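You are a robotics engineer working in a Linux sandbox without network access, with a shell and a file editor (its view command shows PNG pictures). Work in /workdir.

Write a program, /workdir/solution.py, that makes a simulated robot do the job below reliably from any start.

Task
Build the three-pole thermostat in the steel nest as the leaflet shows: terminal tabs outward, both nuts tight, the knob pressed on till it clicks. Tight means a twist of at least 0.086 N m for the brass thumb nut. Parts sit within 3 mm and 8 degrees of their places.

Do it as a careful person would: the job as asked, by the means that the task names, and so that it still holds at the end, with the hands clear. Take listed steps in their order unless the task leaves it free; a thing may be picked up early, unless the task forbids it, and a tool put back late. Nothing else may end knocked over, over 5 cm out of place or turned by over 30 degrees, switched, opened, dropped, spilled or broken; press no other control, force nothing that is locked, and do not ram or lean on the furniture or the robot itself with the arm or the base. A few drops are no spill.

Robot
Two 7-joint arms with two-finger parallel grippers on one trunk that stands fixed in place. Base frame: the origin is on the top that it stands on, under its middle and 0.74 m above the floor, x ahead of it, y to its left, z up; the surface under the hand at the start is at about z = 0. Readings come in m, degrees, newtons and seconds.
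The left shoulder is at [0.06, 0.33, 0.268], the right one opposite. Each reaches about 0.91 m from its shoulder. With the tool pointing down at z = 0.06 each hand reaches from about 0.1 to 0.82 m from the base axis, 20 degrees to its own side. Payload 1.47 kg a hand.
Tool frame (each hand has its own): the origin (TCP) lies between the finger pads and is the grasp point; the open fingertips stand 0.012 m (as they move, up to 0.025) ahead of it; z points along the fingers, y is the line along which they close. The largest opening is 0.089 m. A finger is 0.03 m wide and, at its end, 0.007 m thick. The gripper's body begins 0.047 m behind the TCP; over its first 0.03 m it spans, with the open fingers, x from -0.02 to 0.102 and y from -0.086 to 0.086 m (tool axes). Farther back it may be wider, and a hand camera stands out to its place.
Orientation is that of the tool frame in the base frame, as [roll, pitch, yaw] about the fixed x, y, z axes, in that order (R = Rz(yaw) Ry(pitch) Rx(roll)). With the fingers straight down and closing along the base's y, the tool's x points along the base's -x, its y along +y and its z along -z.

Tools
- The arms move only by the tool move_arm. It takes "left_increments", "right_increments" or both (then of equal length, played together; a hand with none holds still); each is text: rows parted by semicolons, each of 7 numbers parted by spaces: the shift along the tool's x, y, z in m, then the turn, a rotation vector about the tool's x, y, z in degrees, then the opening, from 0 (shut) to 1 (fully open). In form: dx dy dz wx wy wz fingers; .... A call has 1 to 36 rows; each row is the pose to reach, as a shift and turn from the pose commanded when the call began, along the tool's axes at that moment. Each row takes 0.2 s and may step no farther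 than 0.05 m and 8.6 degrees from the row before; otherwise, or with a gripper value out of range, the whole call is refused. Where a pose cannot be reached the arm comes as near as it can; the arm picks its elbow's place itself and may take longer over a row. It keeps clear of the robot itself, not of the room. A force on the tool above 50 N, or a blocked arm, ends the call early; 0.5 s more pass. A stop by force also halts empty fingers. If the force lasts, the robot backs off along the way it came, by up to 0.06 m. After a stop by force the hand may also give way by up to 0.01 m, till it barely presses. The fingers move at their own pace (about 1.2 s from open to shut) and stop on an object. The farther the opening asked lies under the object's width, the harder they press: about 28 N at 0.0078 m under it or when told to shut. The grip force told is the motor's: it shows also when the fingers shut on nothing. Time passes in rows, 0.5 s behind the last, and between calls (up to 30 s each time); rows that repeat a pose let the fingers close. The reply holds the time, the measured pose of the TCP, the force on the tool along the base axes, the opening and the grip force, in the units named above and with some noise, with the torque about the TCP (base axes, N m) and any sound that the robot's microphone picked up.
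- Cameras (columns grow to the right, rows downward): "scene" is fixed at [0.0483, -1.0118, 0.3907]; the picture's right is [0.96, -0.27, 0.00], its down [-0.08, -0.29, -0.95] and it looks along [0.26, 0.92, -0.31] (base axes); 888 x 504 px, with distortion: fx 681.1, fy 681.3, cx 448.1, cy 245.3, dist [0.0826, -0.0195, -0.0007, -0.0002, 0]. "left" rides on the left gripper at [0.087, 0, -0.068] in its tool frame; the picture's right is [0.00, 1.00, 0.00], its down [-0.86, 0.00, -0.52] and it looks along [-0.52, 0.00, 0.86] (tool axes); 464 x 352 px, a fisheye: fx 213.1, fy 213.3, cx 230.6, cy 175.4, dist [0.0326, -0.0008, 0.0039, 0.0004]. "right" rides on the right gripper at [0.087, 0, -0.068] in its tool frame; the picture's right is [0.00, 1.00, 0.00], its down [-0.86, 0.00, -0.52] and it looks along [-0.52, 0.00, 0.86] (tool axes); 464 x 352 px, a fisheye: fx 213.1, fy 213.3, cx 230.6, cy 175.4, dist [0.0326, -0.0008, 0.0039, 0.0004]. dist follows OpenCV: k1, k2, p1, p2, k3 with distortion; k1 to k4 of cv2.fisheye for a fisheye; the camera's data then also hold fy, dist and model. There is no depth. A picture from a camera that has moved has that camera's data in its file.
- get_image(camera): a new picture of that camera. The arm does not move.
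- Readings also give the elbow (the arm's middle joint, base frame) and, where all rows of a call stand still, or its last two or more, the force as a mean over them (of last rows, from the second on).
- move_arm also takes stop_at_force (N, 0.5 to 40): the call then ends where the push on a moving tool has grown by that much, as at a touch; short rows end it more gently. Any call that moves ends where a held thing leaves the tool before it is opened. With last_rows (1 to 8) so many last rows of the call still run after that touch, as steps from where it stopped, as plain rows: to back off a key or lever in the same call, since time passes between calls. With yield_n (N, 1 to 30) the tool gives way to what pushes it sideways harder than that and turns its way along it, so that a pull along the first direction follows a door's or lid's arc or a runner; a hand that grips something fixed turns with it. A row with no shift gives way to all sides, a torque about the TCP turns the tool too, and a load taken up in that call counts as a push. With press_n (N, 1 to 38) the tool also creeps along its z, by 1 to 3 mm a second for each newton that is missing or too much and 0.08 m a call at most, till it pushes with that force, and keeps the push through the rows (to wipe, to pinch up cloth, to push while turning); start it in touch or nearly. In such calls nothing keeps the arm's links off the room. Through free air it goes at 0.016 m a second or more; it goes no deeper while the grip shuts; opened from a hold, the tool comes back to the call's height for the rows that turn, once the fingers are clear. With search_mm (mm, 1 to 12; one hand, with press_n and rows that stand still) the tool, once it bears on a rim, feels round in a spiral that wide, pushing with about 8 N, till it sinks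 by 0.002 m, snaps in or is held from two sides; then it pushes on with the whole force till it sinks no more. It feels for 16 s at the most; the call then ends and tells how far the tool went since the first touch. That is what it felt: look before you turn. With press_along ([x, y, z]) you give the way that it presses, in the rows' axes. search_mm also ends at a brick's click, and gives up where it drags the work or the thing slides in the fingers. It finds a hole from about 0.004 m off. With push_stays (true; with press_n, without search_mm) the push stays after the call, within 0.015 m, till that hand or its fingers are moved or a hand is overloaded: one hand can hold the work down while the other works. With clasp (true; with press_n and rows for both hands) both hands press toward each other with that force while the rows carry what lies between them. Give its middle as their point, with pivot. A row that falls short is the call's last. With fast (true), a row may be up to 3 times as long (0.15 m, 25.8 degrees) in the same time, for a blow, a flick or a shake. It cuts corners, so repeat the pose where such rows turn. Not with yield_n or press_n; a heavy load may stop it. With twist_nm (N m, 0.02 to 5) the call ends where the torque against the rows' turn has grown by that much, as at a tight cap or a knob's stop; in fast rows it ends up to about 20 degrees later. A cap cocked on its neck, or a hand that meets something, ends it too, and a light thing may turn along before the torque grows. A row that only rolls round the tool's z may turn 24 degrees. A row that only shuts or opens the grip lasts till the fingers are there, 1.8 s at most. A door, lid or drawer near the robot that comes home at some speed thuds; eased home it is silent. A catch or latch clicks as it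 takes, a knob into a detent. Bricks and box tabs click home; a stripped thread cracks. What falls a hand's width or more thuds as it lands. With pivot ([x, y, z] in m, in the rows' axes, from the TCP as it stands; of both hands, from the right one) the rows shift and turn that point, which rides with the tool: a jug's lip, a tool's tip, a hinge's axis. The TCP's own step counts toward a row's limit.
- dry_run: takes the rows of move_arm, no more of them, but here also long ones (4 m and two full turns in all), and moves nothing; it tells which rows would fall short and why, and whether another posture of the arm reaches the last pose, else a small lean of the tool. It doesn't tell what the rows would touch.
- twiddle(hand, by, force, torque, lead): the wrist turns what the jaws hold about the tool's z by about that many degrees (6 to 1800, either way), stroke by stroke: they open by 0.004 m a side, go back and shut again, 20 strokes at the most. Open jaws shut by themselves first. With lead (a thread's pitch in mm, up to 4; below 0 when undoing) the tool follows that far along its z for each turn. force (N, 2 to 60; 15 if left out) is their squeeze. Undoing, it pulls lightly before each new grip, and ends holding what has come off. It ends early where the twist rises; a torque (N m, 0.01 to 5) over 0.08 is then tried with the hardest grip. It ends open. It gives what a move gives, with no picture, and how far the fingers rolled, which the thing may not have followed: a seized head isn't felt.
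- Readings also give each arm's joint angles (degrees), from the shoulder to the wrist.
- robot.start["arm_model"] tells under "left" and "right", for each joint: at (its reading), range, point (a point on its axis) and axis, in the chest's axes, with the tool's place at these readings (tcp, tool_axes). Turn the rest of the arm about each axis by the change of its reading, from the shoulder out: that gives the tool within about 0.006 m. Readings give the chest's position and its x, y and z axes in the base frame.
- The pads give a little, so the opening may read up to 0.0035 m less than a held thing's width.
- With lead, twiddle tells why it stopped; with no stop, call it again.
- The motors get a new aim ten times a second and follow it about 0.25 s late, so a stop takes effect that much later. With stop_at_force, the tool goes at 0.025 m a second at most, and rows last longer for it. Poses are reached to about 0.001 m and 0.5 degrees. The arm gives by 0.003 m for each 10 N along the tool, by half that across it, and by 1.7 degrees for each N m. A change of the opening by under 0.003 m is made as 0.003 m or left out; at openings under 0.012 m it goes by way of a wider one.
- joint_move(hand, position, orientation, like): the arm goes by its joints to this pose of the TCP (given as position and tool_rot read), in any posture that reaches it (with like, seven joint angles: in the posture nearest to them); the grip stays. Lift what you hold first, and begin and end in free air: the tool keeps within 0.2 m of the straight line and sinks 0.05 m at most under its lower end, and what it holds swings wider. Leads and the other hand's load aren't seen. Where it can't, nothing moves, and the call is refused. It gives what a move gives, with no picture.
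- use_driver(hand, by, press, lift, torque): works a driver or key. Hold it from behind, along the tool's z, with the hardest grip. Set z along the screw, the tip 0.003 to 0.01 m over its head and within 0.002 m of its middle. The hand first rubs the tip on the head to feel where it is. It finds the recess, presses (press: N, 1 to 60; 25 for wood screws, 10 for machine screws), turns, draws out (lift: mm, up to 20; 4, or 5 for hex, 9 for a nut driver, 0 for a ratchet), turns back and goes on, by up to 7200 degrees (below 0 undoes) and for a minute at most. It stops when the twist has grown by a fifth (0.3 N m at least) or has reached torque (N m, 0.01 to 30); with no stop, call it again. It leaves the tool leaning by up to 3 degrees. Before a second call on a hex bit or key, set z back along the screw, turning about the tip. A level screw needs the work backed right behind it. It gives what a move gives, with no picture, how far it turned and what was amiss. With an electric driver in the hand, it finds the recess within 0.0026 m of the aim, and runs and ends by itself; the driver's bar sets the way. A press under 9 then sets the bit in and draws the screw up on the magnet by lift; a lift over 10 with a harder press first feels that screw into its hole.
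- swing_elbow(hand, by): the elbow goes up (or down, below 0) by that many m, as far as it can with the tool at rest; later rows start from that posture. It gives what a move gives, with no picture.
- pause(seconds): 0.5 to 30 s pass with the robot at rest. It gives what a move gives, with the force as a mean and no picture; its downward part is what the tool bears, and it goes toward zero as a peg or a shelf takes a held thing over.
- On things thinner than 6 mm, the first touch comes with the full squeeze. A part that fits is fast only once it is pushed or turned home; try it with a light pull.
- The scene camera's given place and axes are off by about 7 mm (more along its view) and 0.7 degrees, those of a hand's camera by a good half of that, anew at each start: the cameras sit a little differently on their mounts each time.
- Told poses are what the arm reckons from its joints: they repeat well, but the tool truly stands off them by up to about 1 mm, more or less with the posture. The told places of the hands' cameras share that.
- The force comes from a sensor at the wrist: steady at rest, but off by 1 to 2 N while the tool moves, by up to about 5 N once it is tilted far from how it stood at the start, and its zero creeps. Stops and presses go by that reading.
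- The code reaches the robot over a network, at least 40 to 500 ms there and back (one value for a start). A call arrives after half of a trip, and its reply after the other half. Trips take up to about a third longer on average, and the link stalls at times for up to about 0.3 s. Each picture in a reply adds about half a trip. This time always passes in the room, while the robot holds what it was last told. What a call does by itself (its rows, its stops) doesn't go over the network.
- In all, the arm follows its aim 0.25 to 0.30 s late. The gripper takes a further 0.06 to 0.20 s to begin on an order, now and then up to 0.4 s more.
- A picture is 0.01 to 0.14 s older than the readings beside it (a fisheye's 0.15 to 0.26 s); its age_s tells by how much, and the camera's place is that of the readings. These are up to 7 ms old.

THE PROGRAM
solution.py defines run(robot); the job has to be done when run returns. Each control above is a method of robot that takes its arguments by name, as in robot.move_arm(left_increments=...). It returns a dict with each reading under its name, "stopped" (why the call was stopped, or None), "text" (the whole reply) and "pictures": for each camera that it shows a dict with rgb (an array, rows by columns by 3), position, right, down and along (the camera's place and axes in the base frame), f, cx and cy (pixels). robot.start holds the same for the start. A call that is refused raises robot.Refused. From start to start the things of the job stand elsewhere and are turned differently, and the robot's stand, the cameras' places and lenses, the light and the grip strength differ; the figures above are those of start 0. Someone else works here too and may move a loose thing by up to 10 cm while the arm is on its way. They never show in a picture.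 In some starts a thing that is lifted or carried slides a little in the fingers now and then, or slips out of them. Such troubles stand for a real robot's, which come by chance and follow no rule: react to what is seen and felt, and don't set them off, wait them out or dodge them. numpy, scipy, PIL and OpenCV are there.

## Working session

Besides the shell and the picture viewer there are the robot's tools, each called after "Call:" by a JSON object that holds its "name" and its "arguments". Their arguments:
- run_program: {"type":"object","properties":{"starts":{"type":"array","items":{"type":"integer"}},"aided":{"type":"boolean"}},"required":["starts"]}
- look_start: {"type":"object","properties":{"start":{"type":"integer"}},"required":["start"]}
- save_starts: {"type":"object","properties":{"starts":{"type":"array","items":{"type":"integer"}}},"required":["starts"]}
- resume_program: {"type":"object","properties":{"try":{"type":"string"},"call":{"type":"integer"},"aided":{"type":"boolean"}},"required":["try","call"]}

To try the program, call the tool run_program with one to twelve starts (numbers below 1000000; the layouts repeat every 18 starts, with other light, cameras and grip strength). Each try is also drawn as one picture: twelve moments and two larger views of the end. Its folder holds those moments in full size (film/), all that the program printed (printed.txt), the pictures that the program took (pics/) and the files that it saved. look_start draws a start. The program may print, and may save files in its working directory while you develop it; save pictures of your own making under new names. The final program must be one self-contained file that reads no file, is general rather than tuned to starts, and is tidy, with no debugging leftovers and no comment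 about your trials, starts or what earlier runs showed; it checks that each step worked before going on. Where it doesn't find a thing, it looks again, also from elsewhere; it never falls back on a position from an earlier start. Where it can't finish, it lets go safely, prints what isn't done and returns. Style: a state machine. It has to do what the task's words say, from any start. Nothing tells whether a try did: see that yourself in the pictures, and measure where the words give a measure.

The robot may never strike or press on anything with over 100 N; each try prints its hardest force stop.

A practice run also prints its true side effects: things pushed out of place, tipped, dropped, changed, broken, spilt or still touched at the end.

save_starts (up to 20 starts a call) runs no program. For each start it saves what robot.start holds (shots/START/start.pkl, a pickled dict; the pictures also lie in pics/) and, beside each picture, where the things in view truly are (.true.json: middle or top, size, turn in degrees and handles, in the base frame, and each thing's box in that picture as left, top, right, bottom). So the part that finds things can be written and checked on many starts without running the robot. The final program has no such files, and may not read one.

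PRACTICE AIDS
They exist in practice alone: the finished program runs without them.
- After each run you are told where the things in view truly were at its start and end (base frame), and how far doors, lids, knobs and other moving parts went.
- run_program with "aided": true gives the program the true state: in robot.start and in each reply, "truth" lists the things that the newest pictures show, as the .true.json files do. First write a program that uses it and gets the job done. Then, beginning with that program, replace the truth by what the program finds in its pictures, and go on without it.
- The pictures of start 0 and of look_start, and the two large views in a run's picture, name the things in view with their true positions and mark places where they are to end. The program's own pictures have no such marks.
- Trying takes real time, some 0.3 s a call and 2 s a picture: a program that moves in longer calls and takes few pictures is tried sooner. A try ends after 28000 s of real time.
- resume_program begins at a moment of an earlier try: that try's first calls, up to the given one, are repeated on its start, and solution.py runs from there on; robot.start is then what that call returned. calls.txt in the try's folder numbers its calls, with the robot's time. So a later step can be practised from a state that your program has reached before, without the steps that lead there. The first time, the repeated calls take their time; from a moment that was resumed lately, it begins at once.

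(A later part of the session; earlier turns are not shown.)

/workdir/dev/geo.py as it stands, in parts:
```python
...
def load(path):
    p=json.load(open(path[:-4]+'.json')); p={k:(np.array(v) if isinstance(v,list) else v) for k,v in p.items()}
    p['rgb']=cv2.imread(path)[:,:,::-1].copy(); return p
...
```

```bash
cd /workdir/dev; cat parts.py arm.py find.py
```

```text
from vis import *
from itertools import product

SIDES = (1, -1)
NEST_TOP, BODY_TOP, POCKET_FLOOR, PILLAR_TOP, STUD_TOP = 12.0, 15.0, 8.0, 62.0, 72.0
PITCH, PILLAR_X = 19.0, 35.0


def hole(diameter, z, x=0.0):
    return disc("hole", diameter, (z, z + 0.02), x)


def nest_model():
    solids = [box("steel", span(128), span(89.1), (10, 12), 0.9), box("unknown", span(127.9), span(89), (0, 11))]
    for x, y in product(SIDES, SIDES):
        solids += [box("black", (27.5 * x, 47.5 * x), (27.4 * y, 33.5 * y), (12, 19.1), 1.45),
                   box("black", (41.4 * x, 47.5 * x), (13.5 * y, 33.5 * y), (12, 19.1), 1.45),
                   disc("black", 7, (12, 13), 57 * x, 37 * y)]
    return solids


def body_model():
    solids = [box("ceramic", span(82), span(54), (14.9, 15)), box("unknown", span(81.9), span(53.9), (0, 14.9))]
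    for x in (-PITCH, 0, PITCH):
        solids += [box("hole", span(10.6, x), span(10.6, PITCH * y), (15, 15.02)) for y in SIDES]
        solids += [box("hole", span(12.6, x), span(14.6), (15, 15.02))]
    for x in (-PILLAR_X, PILLAR_X):
        solids += [disc("steel", 8.5, (15, 60.8), x), disc("steel", 5, (60.8, STUD_TOP), x, fillet=0.8)]
    return solids


def terminal_model():
    return [box("brass", span(9.4), span(9.4), (0, 17.8), 1.2), box("brass", span(6.1), (-14.9, -4), (7.8, 8.6)),
            disc("silver", 4.4, (17.5, 18.2))]


def bridge_model():
    return [box("brown", span(12), span(14), (0, 30.8), 1.3), box("copper", span(7.9), span(45.8), (19.5, 20.5)),
            *(disc("silver", 4.6, (20.5, 21), y=PITCH * y) for y in SIDES)]


def yoke_model():
    return [box("steel", span(86), span(24), (0, 8.8), 0.3), hole(17, 8.8), *(hole(9.8, 8.8, 35 * x) for x in SIDES)]


def capsule_model():
    return [disc("steel", 32.1, (4, 13.3), fillet=0.5), disc("brass", 8, (13.3, 16.3), fillet=0.5),
            disc("unknown", 15, (0, 4)), ring("copper", 93.8, 2.6, (0, 0, 7.2)),
            rod("copper", 4.6, (-25.3, 50.6, 8), (25, 50.6, 8), 0.5), rod("copper", 1.8, (0.7, 16, 6), (3, 45, 6))]


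def bracket_model():
    return [box("steel", span(86), span(39.6), (6, 8), 0.3), disc("brass", 12.8, (8, 14)),
            disc("brass", 6.1, (14, 31.5), fillet=0.5), *(hole(5.9, 8, 35 * x) for x in SIDES),
            *(box("unknown", span(85.8), (18 * y, 19.7 * y), (0, 6)) for y in SIDES)]


def nut_model():
    return [disc("brass", 15.3, (0, 9.8), fillet=0.3), hole(5.7, 9.8)]


def knob_model():
    return [disc("black", 40.3, (0, 2.5), fillet=0.3), disc("black", 28.2, (2.5, 18.3), fillet=1.4),
            disc("steel", 20.1, (17.5, 19))]


def fingertip(opening):
    """How far the fingertips stand ahead of the TCP."""
    return np.sqrt(55 ** 2 - (opening / 2 - 9) ** 2) - 30.04


def finger_model(opening):
    end, solids = fingertip(opening) - 2.0, []
    for s in SIDES:
        y = opening / 2
        solids += [box("finger", span(28.2), (s * y, s * (y + 3)), (end - 37, end + 0.76), 0.2),
                   box("finger", span(33), (s * (y + 1.54), s * (y + 7.14)), (end - 38, end), 0.5),
                   box("finger", span(17.6), (s * (y + 4), s * (y + 14)), (end - 40, end - 9.6), 0.5)]
    return solids


def knuckle_model(opening):
    inner, end = opening / 2 - (5 if opening > 60 else 0), fingertip(opening) - 33
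    return [box("unknown", (-40, 38), span(150), (-150, -47)),
            *(box("unknown", span(34), (s * inner, s * (opening / 2 + 45)), (-60, end)) for s in SIDES)]
from parts import *

FULL_OPENING = 88.9


class Link:
    """The robot and its newest readings."""

    def __init__(self, robot):
        self.robot, self.latest = robot, robot.start

    def call(self, control, **arguments):
        self.latest = getattr(self.robot, control)(**arguments)
        return self.latest["stopped"]


class Arm:
    """One arm with its gripper and camera."""

    def __init__(self, link, name):
        start = link.robot.start
        self.link, self.name, self.opening = link, name, FULL_OPENING
        self.chain = Chain(start["arm_model"][name], np.array(start["chest position"]) * 1000)
        self.mount = inv(self.pose) @ View(start["pictures"][name]).pose

    def reading(self, key):
        return np.array(self.link.latest[f"{self.name}_{key}"], float)

    @property
    def pose(self):
        turn = Rotation.from_euler("xyz", self.reading("tool_rot"), degrees=True)
        return frame(self.reading("position") * 1000, rotation=turn.as_matrix())

    @property
    def width(self):
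        return float(self.reading("gripper_width")) * 1000

    def follow(self, poses, **options):
        """Play the poses as rows; returns why the motion was stopped, or None."""
        for first in range(0, len(poses), 36):
            back = inv(self.pose)
            rows = [np.r_[to_twist(back @ T) * (1e-3, 1e-3, 1e-3, 1, 1, 1), self.opening / FULL_OPENING]
                    for T in poses[first:first + 36]]
            text = ";".join(" ".join(f"{value:.5f}" for value in row) for row in rows)
            stopped = self.link.call("move_arm", **{f"{self.name}_increments": text}, **options)
            if stopped:
                return stopped
        return None

    def go(self, target, step=40.0, hold=0, **options):
        """Move the tool straight to the target and stay there for some rows."""
        return self.follow(line(self.pose, target, step) + [target] * hold, **options)

    def grip(self, opening):
        self.opening = float(np.clip(opening, 0, FULL_OPENING))
        self.follow([self.pose] * 3)

    def swing(self, target, posture):
        """Go to the target by the joints; returns why that failed, or None."""
        angles = Rotation.from_matrix(target[:3, :3]).as_euler("xyz", degrees=True)
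        try:
            return self.link.call("joint_move", hand=self.name, position=list(target[:3, 3] / 1000),
                                  orientation=list(angles), like=[float(q) for q in posture])
        except self.link.robot.Refused as refusal:
            return str(refusal)

    def look(self):
        view = View(self.link.robot.get_image(camera=self.name)["pictures"][self.name])
        view.tool, view.opening = self.pose, self.width
        view.pose = view.tool @ self.mount
        view.fingers = placed(finger_model(self.width) + knuckle_model(self.width), view.tool)
        return view


def line(start, end, step):
    twist = to_twist(inv(start) @ end)
    count = int(max(1, np.ceil(np.linalg.norm(twist[:3]) / step), np.ceil(np.linalg.norm(twist[3:]) / 7.5)))
    return [start @ from_twist(twist * k / count) for k in range(1, count + 1)]
from parts import *

FLOORS = {"mat": 0.0, "blue": 4.0, "yellow": 4.0}
Sighting = namedtuple("Sighting", "score pose")


def ground_grid(centre, radius, cell, height):
    steps = np.arange(-int(radius / cell), int(radius / cell) + 1) * cell
    x, y = np.meshgrid(centre[0] + steps, centre[1] + steps, indexing="ij")
    return np.stack([x, y, np.full_like(x, height)], -1)


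def likeness_of(view):
    """For each pixel and material, from 0 to 1, how well the colour suits that material."""
    colours, inside = view.sample(ground_grid(view.eye, 1.2 * view.eye[2], view.eye[2] / 40, 0.0))
    colours = colours[inside]
    green = colours[colours[:, 1] > 1.08 * colours[:, [0, 2]].max(1)]
    mat = np.median(green, axis=0) if len(green) > 50 else PALETTE[MAT] - 6
    tint = np.log((cv2.GaussianBlur(view.rgb, (0, 0), 0.6) + 6) / (mat + 6)).astype(np.float32) @ TO_TINT.T
    misfit = np.stack([np.sum(((tint - m) / s) ** 2, -1) for m, s in zip(TINT_MEAN, TINT_SPREAD)])
    misfit[UNKNOWN] = 14
    return np.exp(-0.25 * (misfit - misfit.min(0)))


def overhead(view, grid, materials):
    """Maps of the grid, one for each group of materials, that tell how much it looks like them."""
    if view.likeness is None:
        view.likeness = likeness_of(view)
    pixels, inside = view.project(grid)
    pixels = pixels.astype(np.float32)
    return [cv2.remap(view.likeness[group].max(0), pixels, None, cv2.INTER_LINEAR) * inside for group in materials]


def stencil(solids, cell):
    """What the solids show from straight above: a mask for each material and one for the floor around."""
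    radius = max(np.linalg.norm(s.pose[:2, 3]) + np.linalg.norm(s.half) for s in solids) + 9
    grid = ground_grid((0, 0), radius, cell / 2, 10.0)
    eye = np.array([0, 0, 1400.0])
    _, material, number = (a.reshape(grid.shape[:2]) for a in cast(solids, eye, unit(grid - eye).reshape(-1, 3)))
    gap = cv2.distanceTransform((number < 0).astype(np.uint8), cv2.DIST_L2, 3) * cell / 2
    groups = [[MATERIALS.index(name) for name in FLOORS]]
    masks = [(gap > 3) & (gap < 9)]
    for m in np.unique(material[number >= 0]):
        if m != UNKNOWN and np.sum(material == m) * cell ** 2 / 4 > 0.02 * np.sum(number >= 0) * cell ** 2 / 4:
            groups.append([m])
            masks.append(material == m)
    return groups, [mask.astype(np.float32) for mask in masks]


def sightings(view, solids, height, yaws, cell, centre, radius, most=10):
    """The places around the centre where the view best matches the solids, turned by one of the yaws."""
    groups, masks = stencil(solids, cell)
    grid = ground_grid(centre, radius, cell, height)
    maps = overhead(view, grid, groups)
    middle = len(masks[0]) // 2
    size, scores = 2 * (middle // 2) + 1, []
    for yaw in yaws:
        turn = cv2.getRotationMatrix2D((middle, middle), float(yaw), 0.5)
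        turn[:, 2] += size // 2 - middle
        kernels = [cv2.warpAffine(cv2.blur(mask, (3, 3)), turn, (size, size)) for mask in masks]
        shares = [cv2.filter2D(m, -1, k / k.sum(), borderType=cv2.BORDER_CONSTANT) for m, k in zip(maps, kernels)]
        scores.append(np.mean([np.log(np.maximum(share, 0.01)) for share in shares], axis=0))
    best, which = np.exp(np.max(scores, axis=0)), np.argmax(scores, axis=0)
    apart = 2 * int(12 / cell) + 1
    rows, columns = np.nonzero((best >= cv2.dilate(best, np.ones((apart, apart)))) & (best > 0.25))
    found = [Sighting(best[r, c], frame(grid[r, c] * (1, 1, 0), yaws[which[r, c]])) for r, c in zip(rows, columns)]
    return sorted(found, key=lambda s: -s.score)[:most]
```

```bash
cd /workdir/dev; cat exp1.py; cat build.py; cat dbg.py; cat truth.py
```

```text
from dbg import *
def best(a,T):
    q=a.chain.postures(T,np.arange(-171,172,1.))
    cost=abs(q[:,2])+abs(q[:,4])+3*np.maximum(abs(q[:,6])-150,0)+np.maximum(abs(q[:,0])-100,0)*2
    return q[np.argmin(cost)]
def jm(a,T):
    r=a.swing(T,best(a,T))
    if r: print('SWING',r)
def rel(a,T):
    d=T[:3,3]-a.chain.shoulder
    return wrap(yaw_of(T@frame(rotation=rot(X,180.)))-np.degrees(np.arctan2(d[1],d[0])))
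def polar(a,T):
    S=a.chain.shoulder; A=a.pose
    def co(T):
        d=T[:3,3]-S; return np.array([np.hypot(d[0],d[1]),np.degrees(np.arctan2(d[1],d[0])),T[2,3],rel(a,T)])
    c0,c1=co(A),co(T); n=int(max(np.linalg.norm(T[:3,3]-A[:3,3])/30,abs(c1[1]+c1[3]-c0[1]-c0[3])/7,1))+1
    P=[]
    for k in range(1,n+1):
        r,b,z,y=c0+(c1-c0)*k/n
        P.append(pointing_down((S[0]+r*np.cos(np.radians(b)),S[1]+r*np.sin(np.radians(b)),z),b+y))
    r=a.follow(P+[T])
    if r: print('CARRY',r)
def calibrate(a,nestT):
    views=[]
    for w in (88.9,56,24):
        a.grip(w); views.append(a.look()); keep(views[-1],'cal')
    m0=a.mount.copy(); tw_=np.zeros(6)
    for reach in (14,10,7,5,4,3,2,2):
        L=[];O=[]
        for v in views:
            v.pose=v.tool@m0@from_twist(tw_); v.fingers=placed(knuckle_model(v.opening),v.tool)
            e=visible_edges(v,placed(finger_model(v.opening),v.tool),placed(nest_model(),nestT))
            O.append(measure(v,e,reach)); L.append(-leverage(e,v.pose))
        o,w=np.hstack(O); tw_+=robust_step(np.vstack(L),o,w,[4,4,4,.3,.3,.3],tw_,0.25*reach)
    a.mount=m0@from_twist(tw_); print('cal',a.name,tw_,np.mean(abs(o)<1),len(o))
def st(a,tag,seat=None,hand=None):
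    s='' if seat is None else 'at %s'%to_twist(inv(seat)@a.pose@hand)
    print('  ',tag,s,'F',a.reading('wrist_force'),'T',a.reading('wrist_torque'),'w %.1f'%a.width,'|',a.link.latest['stopped'], 't',a.link.latest['time'])
def extra(a):
    print('      ',[l for l in a.link.latest['text'].split('\n') if not l.startswith(('left_','right_','chest','time','truth'))])
def run(robot):
    link=Link(robot); L,R=Arm(link,'left'),Arm(link,'right')
    things=robot.start['truth']
    def truth(name,i=0,off=(0,0)):
        t=[t for t in things if t['name'].endswith(name)][i]
        return frame((t['centre'][0]*1000,t['centre'][1]*1000,t['foot_top_z'][0]*1000),t['yaw'])@frame((*off,0))
    def park(a): a.opening=88.9; jm(a,pointing_down((330,a.chain.shoulder[1]*1.1,260),0))
    N=frame((329.6,-150.3,0),-90); world=placed(nest_model(),N)
    park(L);park(R)
    for a in (R,L):
        jm(a,pointing_down((340,-150,120),0)); a.go(pointing_down((340,-150,50),0),hold=2); calibrate(a,N); a.go(raised(a.pose,80))
        if a is R: park(a)
    def place(a,name,model,P,width,tipz,seat,entry,off=0,axis=0,sym=(0,),floor=None,err=(0,0),margin=14,release=3.5,fixture=None,stop=0):
        opts=[]
        for flip in (0,180):
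            for s in sym:
                G=frame(rotation=rot(Z,axis))@pointing_down((off*(1 if s==0 else -1),0,tipz+fingertip(width)),flip)
                S=seat@frame(yaw=s)
                opts.append((max(abs(rel(a,P@G)),abs(rel(a,S@G))),G,S))
        _,G,seat=min(opts,key=lambda o:o[0])
        others=[] if floor is None else placed([box(floor,span(120),span(120),(-4,0))],P)
        a.opening=min(88.9,width+margin)
        up=max(s.pose[2,3]+s.half[2] for s in model)-tipz+12
        jm(a,raised(P@G,110)); a.go(raised(P@G,up),hold=3)
        v=a.look(); f=fit([v],model,P,[3,3,0.2,.1,.1,4],others); keep(v,name+'_pre',P=f.pose)
        print(name,'pre',to_twist(inv(P)@f.pose),'q %.2f %d'%(f.quality,f.count)); P=f.pose
        a.go(raised(P@G,3)); a.go(P@G,hold=1); a.grip(0); hand=inv(a.pose)@P; st(a,'grip')
        a.go(raised(a.pose,105-P[2,3])); H=seat@inv(hand); polar(a,raised(H,110-seat[2,3]))
        a.go(raised(H,entry+6),hold=2)
        for k in range(2):
            v=a.look()
            f=fit([v],model,v.tool@hand,[2,.5,.5,.3,2,.6],world,about=v.tool@frame((0,0,fingertip(width)-3)))
            h2=inv(v.tool)@f.pose
            fm,fT,rest=fixture
            g=fit([v],fm,fT,[2,2,.5,.15,.15,1],rest+placed(model,f.pose)); keep(v,name+'_hover',P=f.pose,F=g.pose)
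            print('   hand',to_twist(h2@inv(hand)),'q %.2f %d'%(f.quality,f.count),'fix',to_twist(inv(fT)@g.pose),'q %.2f %d'%(g.quality,g.count))
            S=g.pose@inv(fT)@seat
            a.go(raised(frame((*err,0))@S@inv(h2),entry+2.5),hold=2)
        hand=h2; seat=S; st(a,'hover',seat,hand)
        a.go(raised(frame((*err,0))@seat@inv(hand),stop-2),step=1.5,stop_at_force=3); st(a,'down',seat,hand)
        z=(inv(seat)@a.pose@hand)[2,3]
        if z>stop+2 and name!='nut':
            a.follow([a.pose]*3,press_n=8,search_mm=3); st(a,'search',seat,hand); extra(a)
        if name=='nut':
            for k in range(6):
                link.call('twiddle',hand=a.name,by=1800,lead=0.8,torque=0.11); st(a,'twiddle',seat,hand); extra(a)
                if k and link.latest['stopped']: break
        if name=='knob':
            a.follow([a.pose]*10,press_n=35); st(a,'press',seat,hand); extra(a)
        a.grip(width+release); st(a,'open',seat,hand)
        a.go(raised(a.pose,25),hold=2); v=a.look(); f=fit([v],model,seat,[.4,.4,3,1,1,2],world); keep(v,name+'_done',P=f.pose)
        print('   done',to_twist(inv(seat)@f.pose),'q %.2f %d'%(f.quality,f.count))
        a.go(raised(a.pose,max(1,135-a.pose[2,3]))); return seat
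    B=place(L,'body',body_model(),truth('body'),54,7,raised(N,12),7,sym=(0,180),fixture=(nest_model(),N,[]),release=10)
    B=B if abs(wrap(yaw_of(B)-yaw_of(N)))<90 else B@frame(yaw=180)
    base=list(world); world+=placed(body_model(),B); rest=list(base)
    k=0
    errs=[(0,0),(0,0),(0,1),(1,0),(0,0),(-1,1.2)]
    for x in (-19,19,0):
        for y in (-19,19):
            seat=B@frame((x,y,POCKET_FLOOR),0 if y<0 else 180)
            S=place(L,'terminal',terminal_model(),truth('terminal',k,(0,5)),10,12,seat,7,off=-7*np.sign(x)*(1 if y<0 else -1),floor='blue',err=errs[k],fixture=(body_model(),B,rest)); k+=1
            world+=placed(terminal_model(),seat); rest+=placed(terminal_model(),seat)
    for k,x in enumerate((0,19,-19)):
        seat=B@frame((x,0,POCKET_FLOOR))
        place(L,'bridge',bridge_model(),truth('bridge',k),14,23,seat,7,off=5*np.sign(x),sym=(0,180),floor='yellow',err=[(0,0),(0,0),(1,1)][k],fixture=(body_model(),B,rest))
        world+=placed(bridge_model(),seat); rest+=placed(bridge_model(),seat)
    park(L)
    seat=B@frame((0,0,39)); place(R,'yoke',yoke_model(),truth('yoke'),24,2,seat,33,sym=(0,180),fixture=(body_model(),B,rest),release=8)
    world+=placed(yoke_model(),seat); rest+=placed(yoke_model(),seat)
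    seat=B@frame((0,0,44)); place(R,'capsule',capsule_model(),truth('capsule',0,(0,-3)),32.4,8.5,seat,4,fixture=(body_model(),B,rest),release=6)
    world+=placed(capsule_model(),seat); rest+=placed(capsule_model(),seat)
    seat=B@frame((0,0,54.6)); place(R,'bracket',bracket_model(),truth('bracket'),40,2,seat,11.4,sym=(0,180),fixture=(body_model(),B,rest),release=8)
    world+=placed(bracket_model(),seat); rest+=placed(bracket_model(),seat); K=seat
    for k,x in enumerate((35,-35)):
        seat=B@frame((x,0,62.6)); P=truth('nut',k); P[:3,:3]=np.eye(3)
        place(R,'nut',nut_model(),P,16,3,seat,9.4,fixture=(bracket_model(),K,world[:-len(bracket_model())]),release=8)
    P=truth('knob'); P[:3,:3]=np.eye(3)
    seat=K@frame((0,0,18)); place(R,'knob',knob_model(),P,28,6,seat,13.5,fixture=(bracket_model(),K,world[:-len(bracket_model())]),release=10)
    park(R)
import sys,re
mods=sys.argv[1:]
imports=[];body=[]
for m in mods:
    lines=open(f'/workdir/dev/{m}.py').read().split('\n'); keep=[]
    for l in lines:
        if re.match(r'from \w+ import \*',l): continue
        if re.match(r'(import |from \S+ import )',l):
            if l not in imports: imports.append(l)
            continue
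        keep.append(l)
    body.append('\n'.join(keep).strip('\n'))
open('/workdir/solution.py','w').write('\n'.join(imports)+'\n\n'+'\n\n\n'.join(body)+'\n')
from arm import *
import pickle
np.set_printoptions(precision=2,suppress=True,linewidth=190)
COUNT=[0]
def keep(view,name,**extra):
    COUNT[0]+=1
    d=dict(view.__dict__); d['rgb']=view.rgb.astype(np.uint8); d['fingers']=[tuple(s) for s in view.fingers]; d.update(extra)
    pickle.dump(d,open('%03d_%s.pkl'%(COUNT[0],name),'wb'))
def restore(path):
    d=pickle.load(open(path,'rb')); v=View.__new__(View); v.__dict__.update(d); v.rgb=v.rgb.astype(np.float32); v.fingers=[Solid(*s) for s in v.fingers]; return v
def overlay(v,solids,others=(),n=480):
    E=visible_edges(v,solids,others); s,wt=measure(v,E,2)
    px,_=v.project(E.point if len(s) else np.array([x.pose[:3,3] for x in solids]))
    lo=px.min(0)-10; hi=px.max(0)+10; zoom=n/max(hi-lo); lo=(lo+hi)/2-n/zoom/2
    im=cv2.warpAffine(v.rgb,np.array([[1/zoom,0,lo[0]],[0,1/zoom,lo[1]]]),(n,n),flags=cv2.INTER_CUBIC|cv2.WARP_INVERSE_MAP)
    im=(255*(im.clip(0,255)/255)**0.7).astype(np.uint8)
    for i,a in enumerate((px-lo)*zoom if len(s) else []):
        cv2.circle(im,(int(a[0]*16),int(a[1]*16)),16,(0,255,255) if abs(s[i])<1 and wt[i]>0.1 else (255,0,0),-1,cv2.LINE_AA,4)
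    return np.ascontiguousarray(im[::-1,::-1,::-1])
from dbg import *
import json
MODELS=dict(body=body_model(),terminal=terminal_model(),bridge=bridge_model(),yoke=yoke_model(),capsule=capsule_model(),bracket=bracket_model(),nut=nut_model(),knob=knob_model())
OFF=dict(terminal=(0,5,0),capsule=(0,-2.5,0))
def poses(things):
    out=[]
    for t in things:
        k=t['name'].split()[-1]
        if k in MODELS: out.append((k,frame((t['centre'][0]*1000,t['centre'][1]*1000,t['foot_top_z'][0]*1000),t['yaw'])@frame(OFF.get(k,(0,0,0)))))
    return out
def layout(n):
    seen={}
    for c in ('scene','left','right'):
        for t in json.load(open(f'/workdir/shots/{n%18}/pics/000_{c}.true.json'))['things']: seen[(t['name'],tuple(t['centre']))]=t
    return poses(seen.values())
```

```bash
cd /workdir/dev; cat exph.py exp2.py mont.py; cat f5.py; cat /tmp/m6.py; ls ../runs; ls ../runs/007_start0 | head -80; python -c "
import json
d=json.load(open('/workdir/shots/0/pics/000_scene.true.json'))
print(d.keys())
for t in d['things']: print(t)
"
```

```text
from dbg import *
def best(a,T):
    q=a.chain.postures(T,np.arange(-171,172,1.))
    cost=abs(q[:,2])+abs(q[:,4])+3*np.maximum(abs(q[:,6])-150,0)+np.maximum(abs(q[:,0])-100,0)*2
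    return q[np.argmin(cost)]
def jm(a,T):
    r=a.swing(T,best(a,T))
    if r: print('SWING',r)
def rel(a,T):
    d=T[:3,3]-a.chain.shoulder
    return wrap(yaw_of(T@frame(rotation=rot(X,180.)))-np.degrees(np.arctan2(d[1],d[0])))
def polar(a,T):
    S=a.chain.shoulder; A=a.pose
    def co(T):
        d=T[:3,3]-S; return np.array([np.hypot(d[0],d[1]),np.degrees(np.arctan2(d[1],d[0])),T[2,3],rel(a,T)])
    c0,c1=co(A),co(T); n=int(max(np.linalg.norm(T[:3,3]-A[:3,3])/30,abs(c1[1]+c1[3]-c0[1]-c0[3])/7,1))+1
    P=[]
    for k in range(1,n+1):
        r,b,z,y=c0+(c1-c0)*k/n
        P.append(pointing_down((S[0]+r*np.cos(np.radians(b)),S[1]+r*np.sin(np.radians(b)),z),b+y))
    r=a.follow(P+[T])
    if r: print('CARRY',r)
def calibrate(a,nestT):
    views=[]
    for w in (88.9,56,24):
        a.grip(w); views.append(a.look()); keep(views[-1],'cal')
    m0=a.mount.copy(); tw_=np.zeros(6)
    for reach in (14,10,7,5,4,3,2,2):
        L=[];O=[]
        for v in views:
            v.pose=v.tool@m0@from_twist(tw_); v.fingers=placed(knuckle_model(v.opening),v.tool)
            e=visible_edges(v,placed(finger_model(v.opening),v.tool),placed(nest_model(),nestT))
            O.append(measure(v,e,reach)); L.append(-leverage(e,v.pose))
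        o,w=np.hstack(O); tw_+=robust_step(np.vstack(L),o,w,[4,4,4,.3,.3,.3],tw_,0.25*reach)
    a.mount=m0@from_twist(tw_); print('cal',a.name,tw_,np.mean(abs(o)<1),len(o))
def st(a,tag,seat=None,hand=None):
    s='' if seat is None else 'at %s'%to_twist(inv(seat)@a.pose@hand)
    print('  ',tag,s,'F',a.reading('wrist_force'),'T',a.reading('wrist_torque'),'w %.1f'%a.width,'|',a.link.latest['stopped'], 't',a.link.latest['time'])
def extra(a):
    print('      ',[l for l in a.link.latest['text'].split('\n') if not l.startswith(('left_','right_','chest','time','truth'))])

def resume(robot,n=0,cal=None):
    old=pickle.load(open(f'/workdir/shots/{n}/start.pkl','rb')); now=robot.start
    class Fake: start=old
    link=Link(Fake); arms=Arm(link,'left'),Arm(link,'right'); link.robot=robot; link.latest=now
    for a,c in zip(arms,cal or ([3.42,0.58,5.93,-0.01,0.13,-0.01],[0.64,-1.81,-1.27,0.01,0.14,-0.07])):
        a.mount=a.mount@from_twist(np.array(c)); a.opening=min(88.9,a.width) if a.reading('finger_force')<10 else 0
    return link,*arms
def run(robot):
    link,L,R=resume(robot); a=L
    a.go(raised(a.pose,90),hold=2)
    T=pointing_down((330,-100,150),-58); jm(a,T)
    def mv(d,hold=1,n=1):
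        rows=[np.r_[np.array(d)*(k+1)/n/1000,0,0,0,0] for k in range(n)]; rows+=rows[-1:]*hold
        link.call('move_arm',left_increments=';'.join(' '.join('%.5f'%x for x in r) for r in rows))
    cmd=np.zeros(3)
    def seq(name,steps,**k):
        nonlocal cmd
        out=[]
        for d in steps:
            mv(d,**k); cmd=cmd+d; out.append(to_twist(inv(T)@a.pose)[:3]-cmd)
        out=np.array(out); print(name)
        for j in range(3): print('   ','xyz'[j],' '.join('%4.1f'%x for x in out[:,j]))
    seq('still',[(0,0,0)]*3)
    seq('y +.4*6 -.4*8',[(0,.4,0)]*6+[(0,-.4,0)]*8)
    seq('x +.4*6 -.4*8',[(.4,0,0)]*6+[(-.4,0,0)]*8)
    seq('down 3*6 up 3*6',[(0,0,3)]*6+[(0,0,-3)]*6)
    seq('down 2 with y',[(0,.4,2)]*5+[(0,-.4,2)]*6)
    seq('down 2 with x',[(.4,0,2)]*5+[(-.4,0,2)]*6)
    seq('big y',[(0,10,0),(0,-10,0)]*3+[(0,3,0),(0,-3,0)]*2)
    seq('big y slow',[(0,10,0),(0,-10,0)]*2,n=10,hold=8)
    seq('big z',[(0,0,-20),(0,0,20)]*3)
from geo import *
import sys
def pk(run,n):
    r=pickle.load(open(f'/workdir/runs/{run}/{n}.pkl','rb')); return list(r['pictures'].values())[0]
def look(p,c,half,n=420):
    # pinhole crop centred on c
    c=np.array(c,float); z=c-p['position']; d=np.linalg.norm(z); z/=d
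    x=axes(p)[:,0]; x=x-z*(x@z); x/=np.linalg.norm(x); y=np.cross(z,x)
    g=(np.arange(n)-(n-1)/2)*2*half/n; X,Y=np.meshgrid(-g,-g)
    uv=project(p,c+X[...,None]*x+Y[...,None]*y).astype(np.float32)
    return cv2.remap(p['rgb'],uv[...,0],uv[...,1],cv2.INTER_CUBIC)
def grid(ims,w):
    ims=list(ims)
    while len(ims)%w: ims.append(np.zeros_like(ims[0]))
    return np.vstack([np.hstack(ims[i:i+w]) for i in range(0,len(ims),w)])
from fitgeo import *
import sys
from mont import grid,save
CAL=dict(left=np.array((3.24,0.67,6.53,-0.25,0.03,0.03)),right=np.array((0.73,-1.69,-0.99,0.02,-0.01,-0.09)))
ims=[]
for mat,pre,held,pose,L,W in (('blue','term','terminal',(208.5,27,0,-102),175,135),('yellow','brid','bridge',(425,25,0,-63),168,105)):
    p=dict(L=L,W=W,H=13,t=5,fil=1.5); sig={k:6 for k in p}; sig['fil']=0.5
    for k,x in zip('xyzc',pose): p['o'+k]=x; sig['o'+k]=dict(x=5,y=5,z=0.1,c=3)[k]
    views=[loadv('004_start0',f'{pre}{k}') for k in range(4)]+[loadv('005_start0',held+'_pre'),loadv('005_start0','knob_show2')]
    def build(p,v):
        tool=v.told@inv(MOUNT); v.fingers=placed(fingers(v.w)+blockers(v.w),tool)
        return placed([box(mat,span(p['L']),span(p['W']),(0,p['H']),p['fil'])],frame([p['o'+k] for k in 'xyz'],p['oc'])),[],CAL[v.h]
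    out=solve(p,sig,views,build,(20,16,12,10,8,6,4,3,2))
    ims+=[draw(v,*o,n=400) for v,o in zip(views,out) if len(o[1])][:4]
save('/tmp/a.png',grid(ims,4))
import sys,time; sys.path.insert(0,'/workdir/dev')
from truth import *
from find import *
SP=dict(body=(15,180,10,3),terminal=(17,360,22.5,1.5),bridge=(24,180,15,2),yoke=(9,180,10,2.5),capsule=(10,360,10,2.5),bracket=(8,180,10,2.5),nut=(8,1,1,1.5),knob=(13,1,1,2))
res={k:([],[],[]) for k in SP}; t=time.time()
for n in range(18):
    s=pickle.load(open(f'/workdir/shots/{n}/start.pkl','rb')); L=layout(n); line=[]
    for h in ('left','right'):
        v=View(s['pictures'][h])
        f=sightings(v,nest_model(),14,np.arange(0,180,10.),3,v.eye,450); line+=['%.2f %s %d'%(x.score,x.pose[:2,3].round(),yaw_of(x.pose)) for x in f[:2]]
        for k,(z,sym,st,cell) in SP.items():
            f=sightings(v,MODELS[k],z,np.arange(0,sym,st),cell,v.eye,380); tr=[T for kk,T in L if kk==k]
            for T in tr:
                if v.project(T[:3,3]+Z*10)[1] and np.linalg.norm(T[:2,3]-v.eye[:2])<300:
                    m=[x for x in f if np.linalg.norm(x.pose[:2,3]-T[:2,3])<15]; res[k][0].append(m[0].score if m else 0)
                    if m: res[k][2].append((np.linalg.norm(m[0].pose[:2,3]-T[:2,3]),abs(wrap(yaw_of(m[0].pose)-yaw_of(T),sym))))
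            res[k][1].append(max([x.score for x in f if min([np.linalg.norm(x.pose[:2,3]-T[:2,3]) for T in tr]+[99])>25]+[0]))
    print(n,line)
print(time.time()-t)
for k,(a,b,c) in res.items(): print(k,len(a),'true',np.percentile(a,[0,10,50,90]),'false',np.percentile(b,[50,90,100]),'err',np.percentile(c,[50,90,100],axis=0).T.round(1).tolist())
002_start3
003_start0
004_start0
005_start0
006_start0
007_start0
008_start0
009_start0
010_start0
011_start0
012_start0
001_cal.pkl
002_cal.pkl
003_cal.pkl
004_cal.pkl
005_cal.pkl
006_cal.pkl
007_body_pre.pkl
008_body_hover.pkl
009_body_hover.pkl
010_body_done.pkl
011_terminal_pre.pkl
012_terminal_hover.pkl
013_terminal_hover.pkl
014_terminal_done.pkl
015_terminal_pre.pkl
016_terminal_hover.pkl
017_terminal_hover.pkl
018_terminal_done.pkl
019_terminal_pre.pkl
020_terminal_hover.pkl
021_terminal_hover.pkl
022_terminal_done.pkl
023_terminal_pre.pkl
024_terminal_hover.pkl
025_terminal_hover.pkl
026_terminal_done.pkl
027_terminal_pre.pkl
028_terminal_hover.pkl
029_terminal_hover.pkl
030_terminal_done.pkl
031_terminal_pre.pkl
032_terminal_hover.pkl
033_terminal_hover.pkl
034_terminal_done.pkl
035_bridge_pre.pkl
036_bridge_hover.pkl
037_bridge_hover.pkl
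038_bridge_done.pkl
039_bridge_pre.pkl
040_bridge_hover.pkl
041_bridge_hover.pkl
042_bridge_done.pkl
043_bridge_pre.pkl
044_bridge_hover.pkl
045_bridge_hover.pkl
046_bridge_done.pkl
047_yoke_pre.pkl
048_yoke_hover.pkl
049_yoke_hover.pkl
050_yoke_done.pkl
051_capsule_pre.pkl
052_capsule_hover.pkl
053_capsule_hover.pkl
054_capsule_done.pkl
055_bracket_pre.pkl
056_bracket_hover.pkl
057_bracket_hover.pkl
058_bracket_done.pkl
059_nut_pre.pkl
060_nut_hover.pkl
061_nut_hover.pkl
062_nut_done.pkl
063_nut_pre.pkl
064_nut_hover.pkl
065_nut_hover.pkl
066_nut_done.pkl
067_knob_pre.pkl
068_knob_hover.pkl
069_knob_hover.pkl
070_knob_done.pkl
calls.txt
film
film.png
pics
printed.txt
solution.py
dict_keys(['time_s', 'things'])
{'name': 'ceramic switch body', 'centre': [0.222, 0.233, 0.036], 'size': [0.082, 0.054, 0.072], 'yaw': -124.0, 'tilt': 0, 'foot_top_z': [0.0, 0.072], 'box': [342, 204, 387, 253]}
{'name': 'brass terminal', 'centre': [0.195, 0.076, 0.013], 'size': [0.01, 0.02, 0.018], 'yaw': -107.0, 'tilt': 0, 'foot_top_z': [0.004, 0.022], 'box': [357, 260, 369, 271]}
{'name': 'brass terminal', 'centre': [0.185, 0.032, 0.013], 'size': [0.01, 0.02, 0.018], 'yaw': -102.0, 'tilt': 0, 'foot_top_z': [0.004, 0.022], 'box': [354, 269, 367, 281]}
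{'name': 'brass terminal', 'centre': [0.176, -0.011, 0.013], 'size': [0.01, 0.02, 0.018], 'yaw': -97.0, 'tilt': 0, 'foot_top_z': [0.004, 0.022], 'box': [352, 278, 365, 291]}
{'name': 'brass terminal', 'centre': [0.24, 0.065, 0.013], 'size': [0.01, 0.02, 0.018], 'yaw': -107.0, 'tilt': 0, 'foot_top_z': [0.004, 0.022], 'box': [384, 260, 397, 271]}
{'name': 'brass terminal', 'centre': [0.23, 0.022, 0.013], 'size': [0.01, 0.02, 0.018], 'yaw': -102.0, 'tilt': 0, 'foot_top_z': [0.004, 0.022], 'box': [383, 269, 395, 281]}
{'name': 'brass terminal', 'centre': [0.221, -0.021, 0.013], 'size': [0.01, 0.02, 0.018], 'yaw': -97.0, 'tilt': 0, 'foot_top_z': [0.004, 0.022], 'box': [381, 278, 394, 291]}
{'name': 'contact bridge', 'centre': [0.404, 0.064, 0.02], 'size': [0.012, 0.046, 0.031], 'yaw': -59.0, 'tilt': 0, 'foot_top_z': [0.004, 0.035], 'box': [473, 246, 493, 266]}
{'name': 'contact bridge', 'centre': [0.425, 0.025, 0.02], 'size': [0.012, 0.046, 0.031], 'yaw': -63.0, 'tilt': 0, 'foot_top_z': [0.004, 0.035], 'box': [491, 252, 513, 272]}
{'name': 'contact bridge', 'centre': [0.445, -0.013, 0.02], 'size': [0.012, 0.046, 0.031], 'yaw': -67.0, 'tilt': 0, 'foot_top_z': [0.004, 0.035], 'box': [509, 258, 532, 279]}
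{'name': 'pusher yoke', 'centre': [0.222, -0.238, 0.005], 'size': [0.086, 0.024, 0.009], 'yaw': 136.0, 'tilt': 0, 'foot_top_z': [0.0, 0.009], 'box': [386, 336, 453, 364]}
{'name': 'sensor capsule', 'centre': [0.492, -0.486, 0.008], 'size': [0.097, 0.102, 0.016], 'yaw': -2.0, 'tilt': 0, 'foot_top_z': [0.0, 0.016], 'box': [680, 396, 784, 457]}
{'name': 'spindle bracket', 'centre': [0.331, -0.487, 0.016], 'size': [0.086, 0.04, 0.032], 'yaw': -163.0, 'tilt': 0, 'foot_top_z': [0.0, 0.032], 'box': [537, 423, 633, 479]}
{'name': 'brass thumb nut', 'centre': [0.334, -0.254, 0.005], 'size': [0.016, 0.016, 0.01], 'yaw': 84.0, 'tilt': 0, 'foot_top_z': [0.0, 0.01], 'box': [500, 340, 513, 352]}
{'name': 'brass thumb nut', 'centre': [0.395, -0.363, 0.005], 'size': [0.016, 0.016, 0.01], 'yaw': 162.0, 'tilt': 0, 'foot_top_z': [0.0, 0.01], 'box': [580, 373, 595, 387]}
{'name': 'dial knob', 'centre': [0.413, -0.23, 0.01], 'size': [0.04, 0.04, 0.019], 'yaw': 33.0, 'tilt': 0, 'foot_top_z': [0.0, 0.019], 'box': [540, 319, 570, 342]}
```

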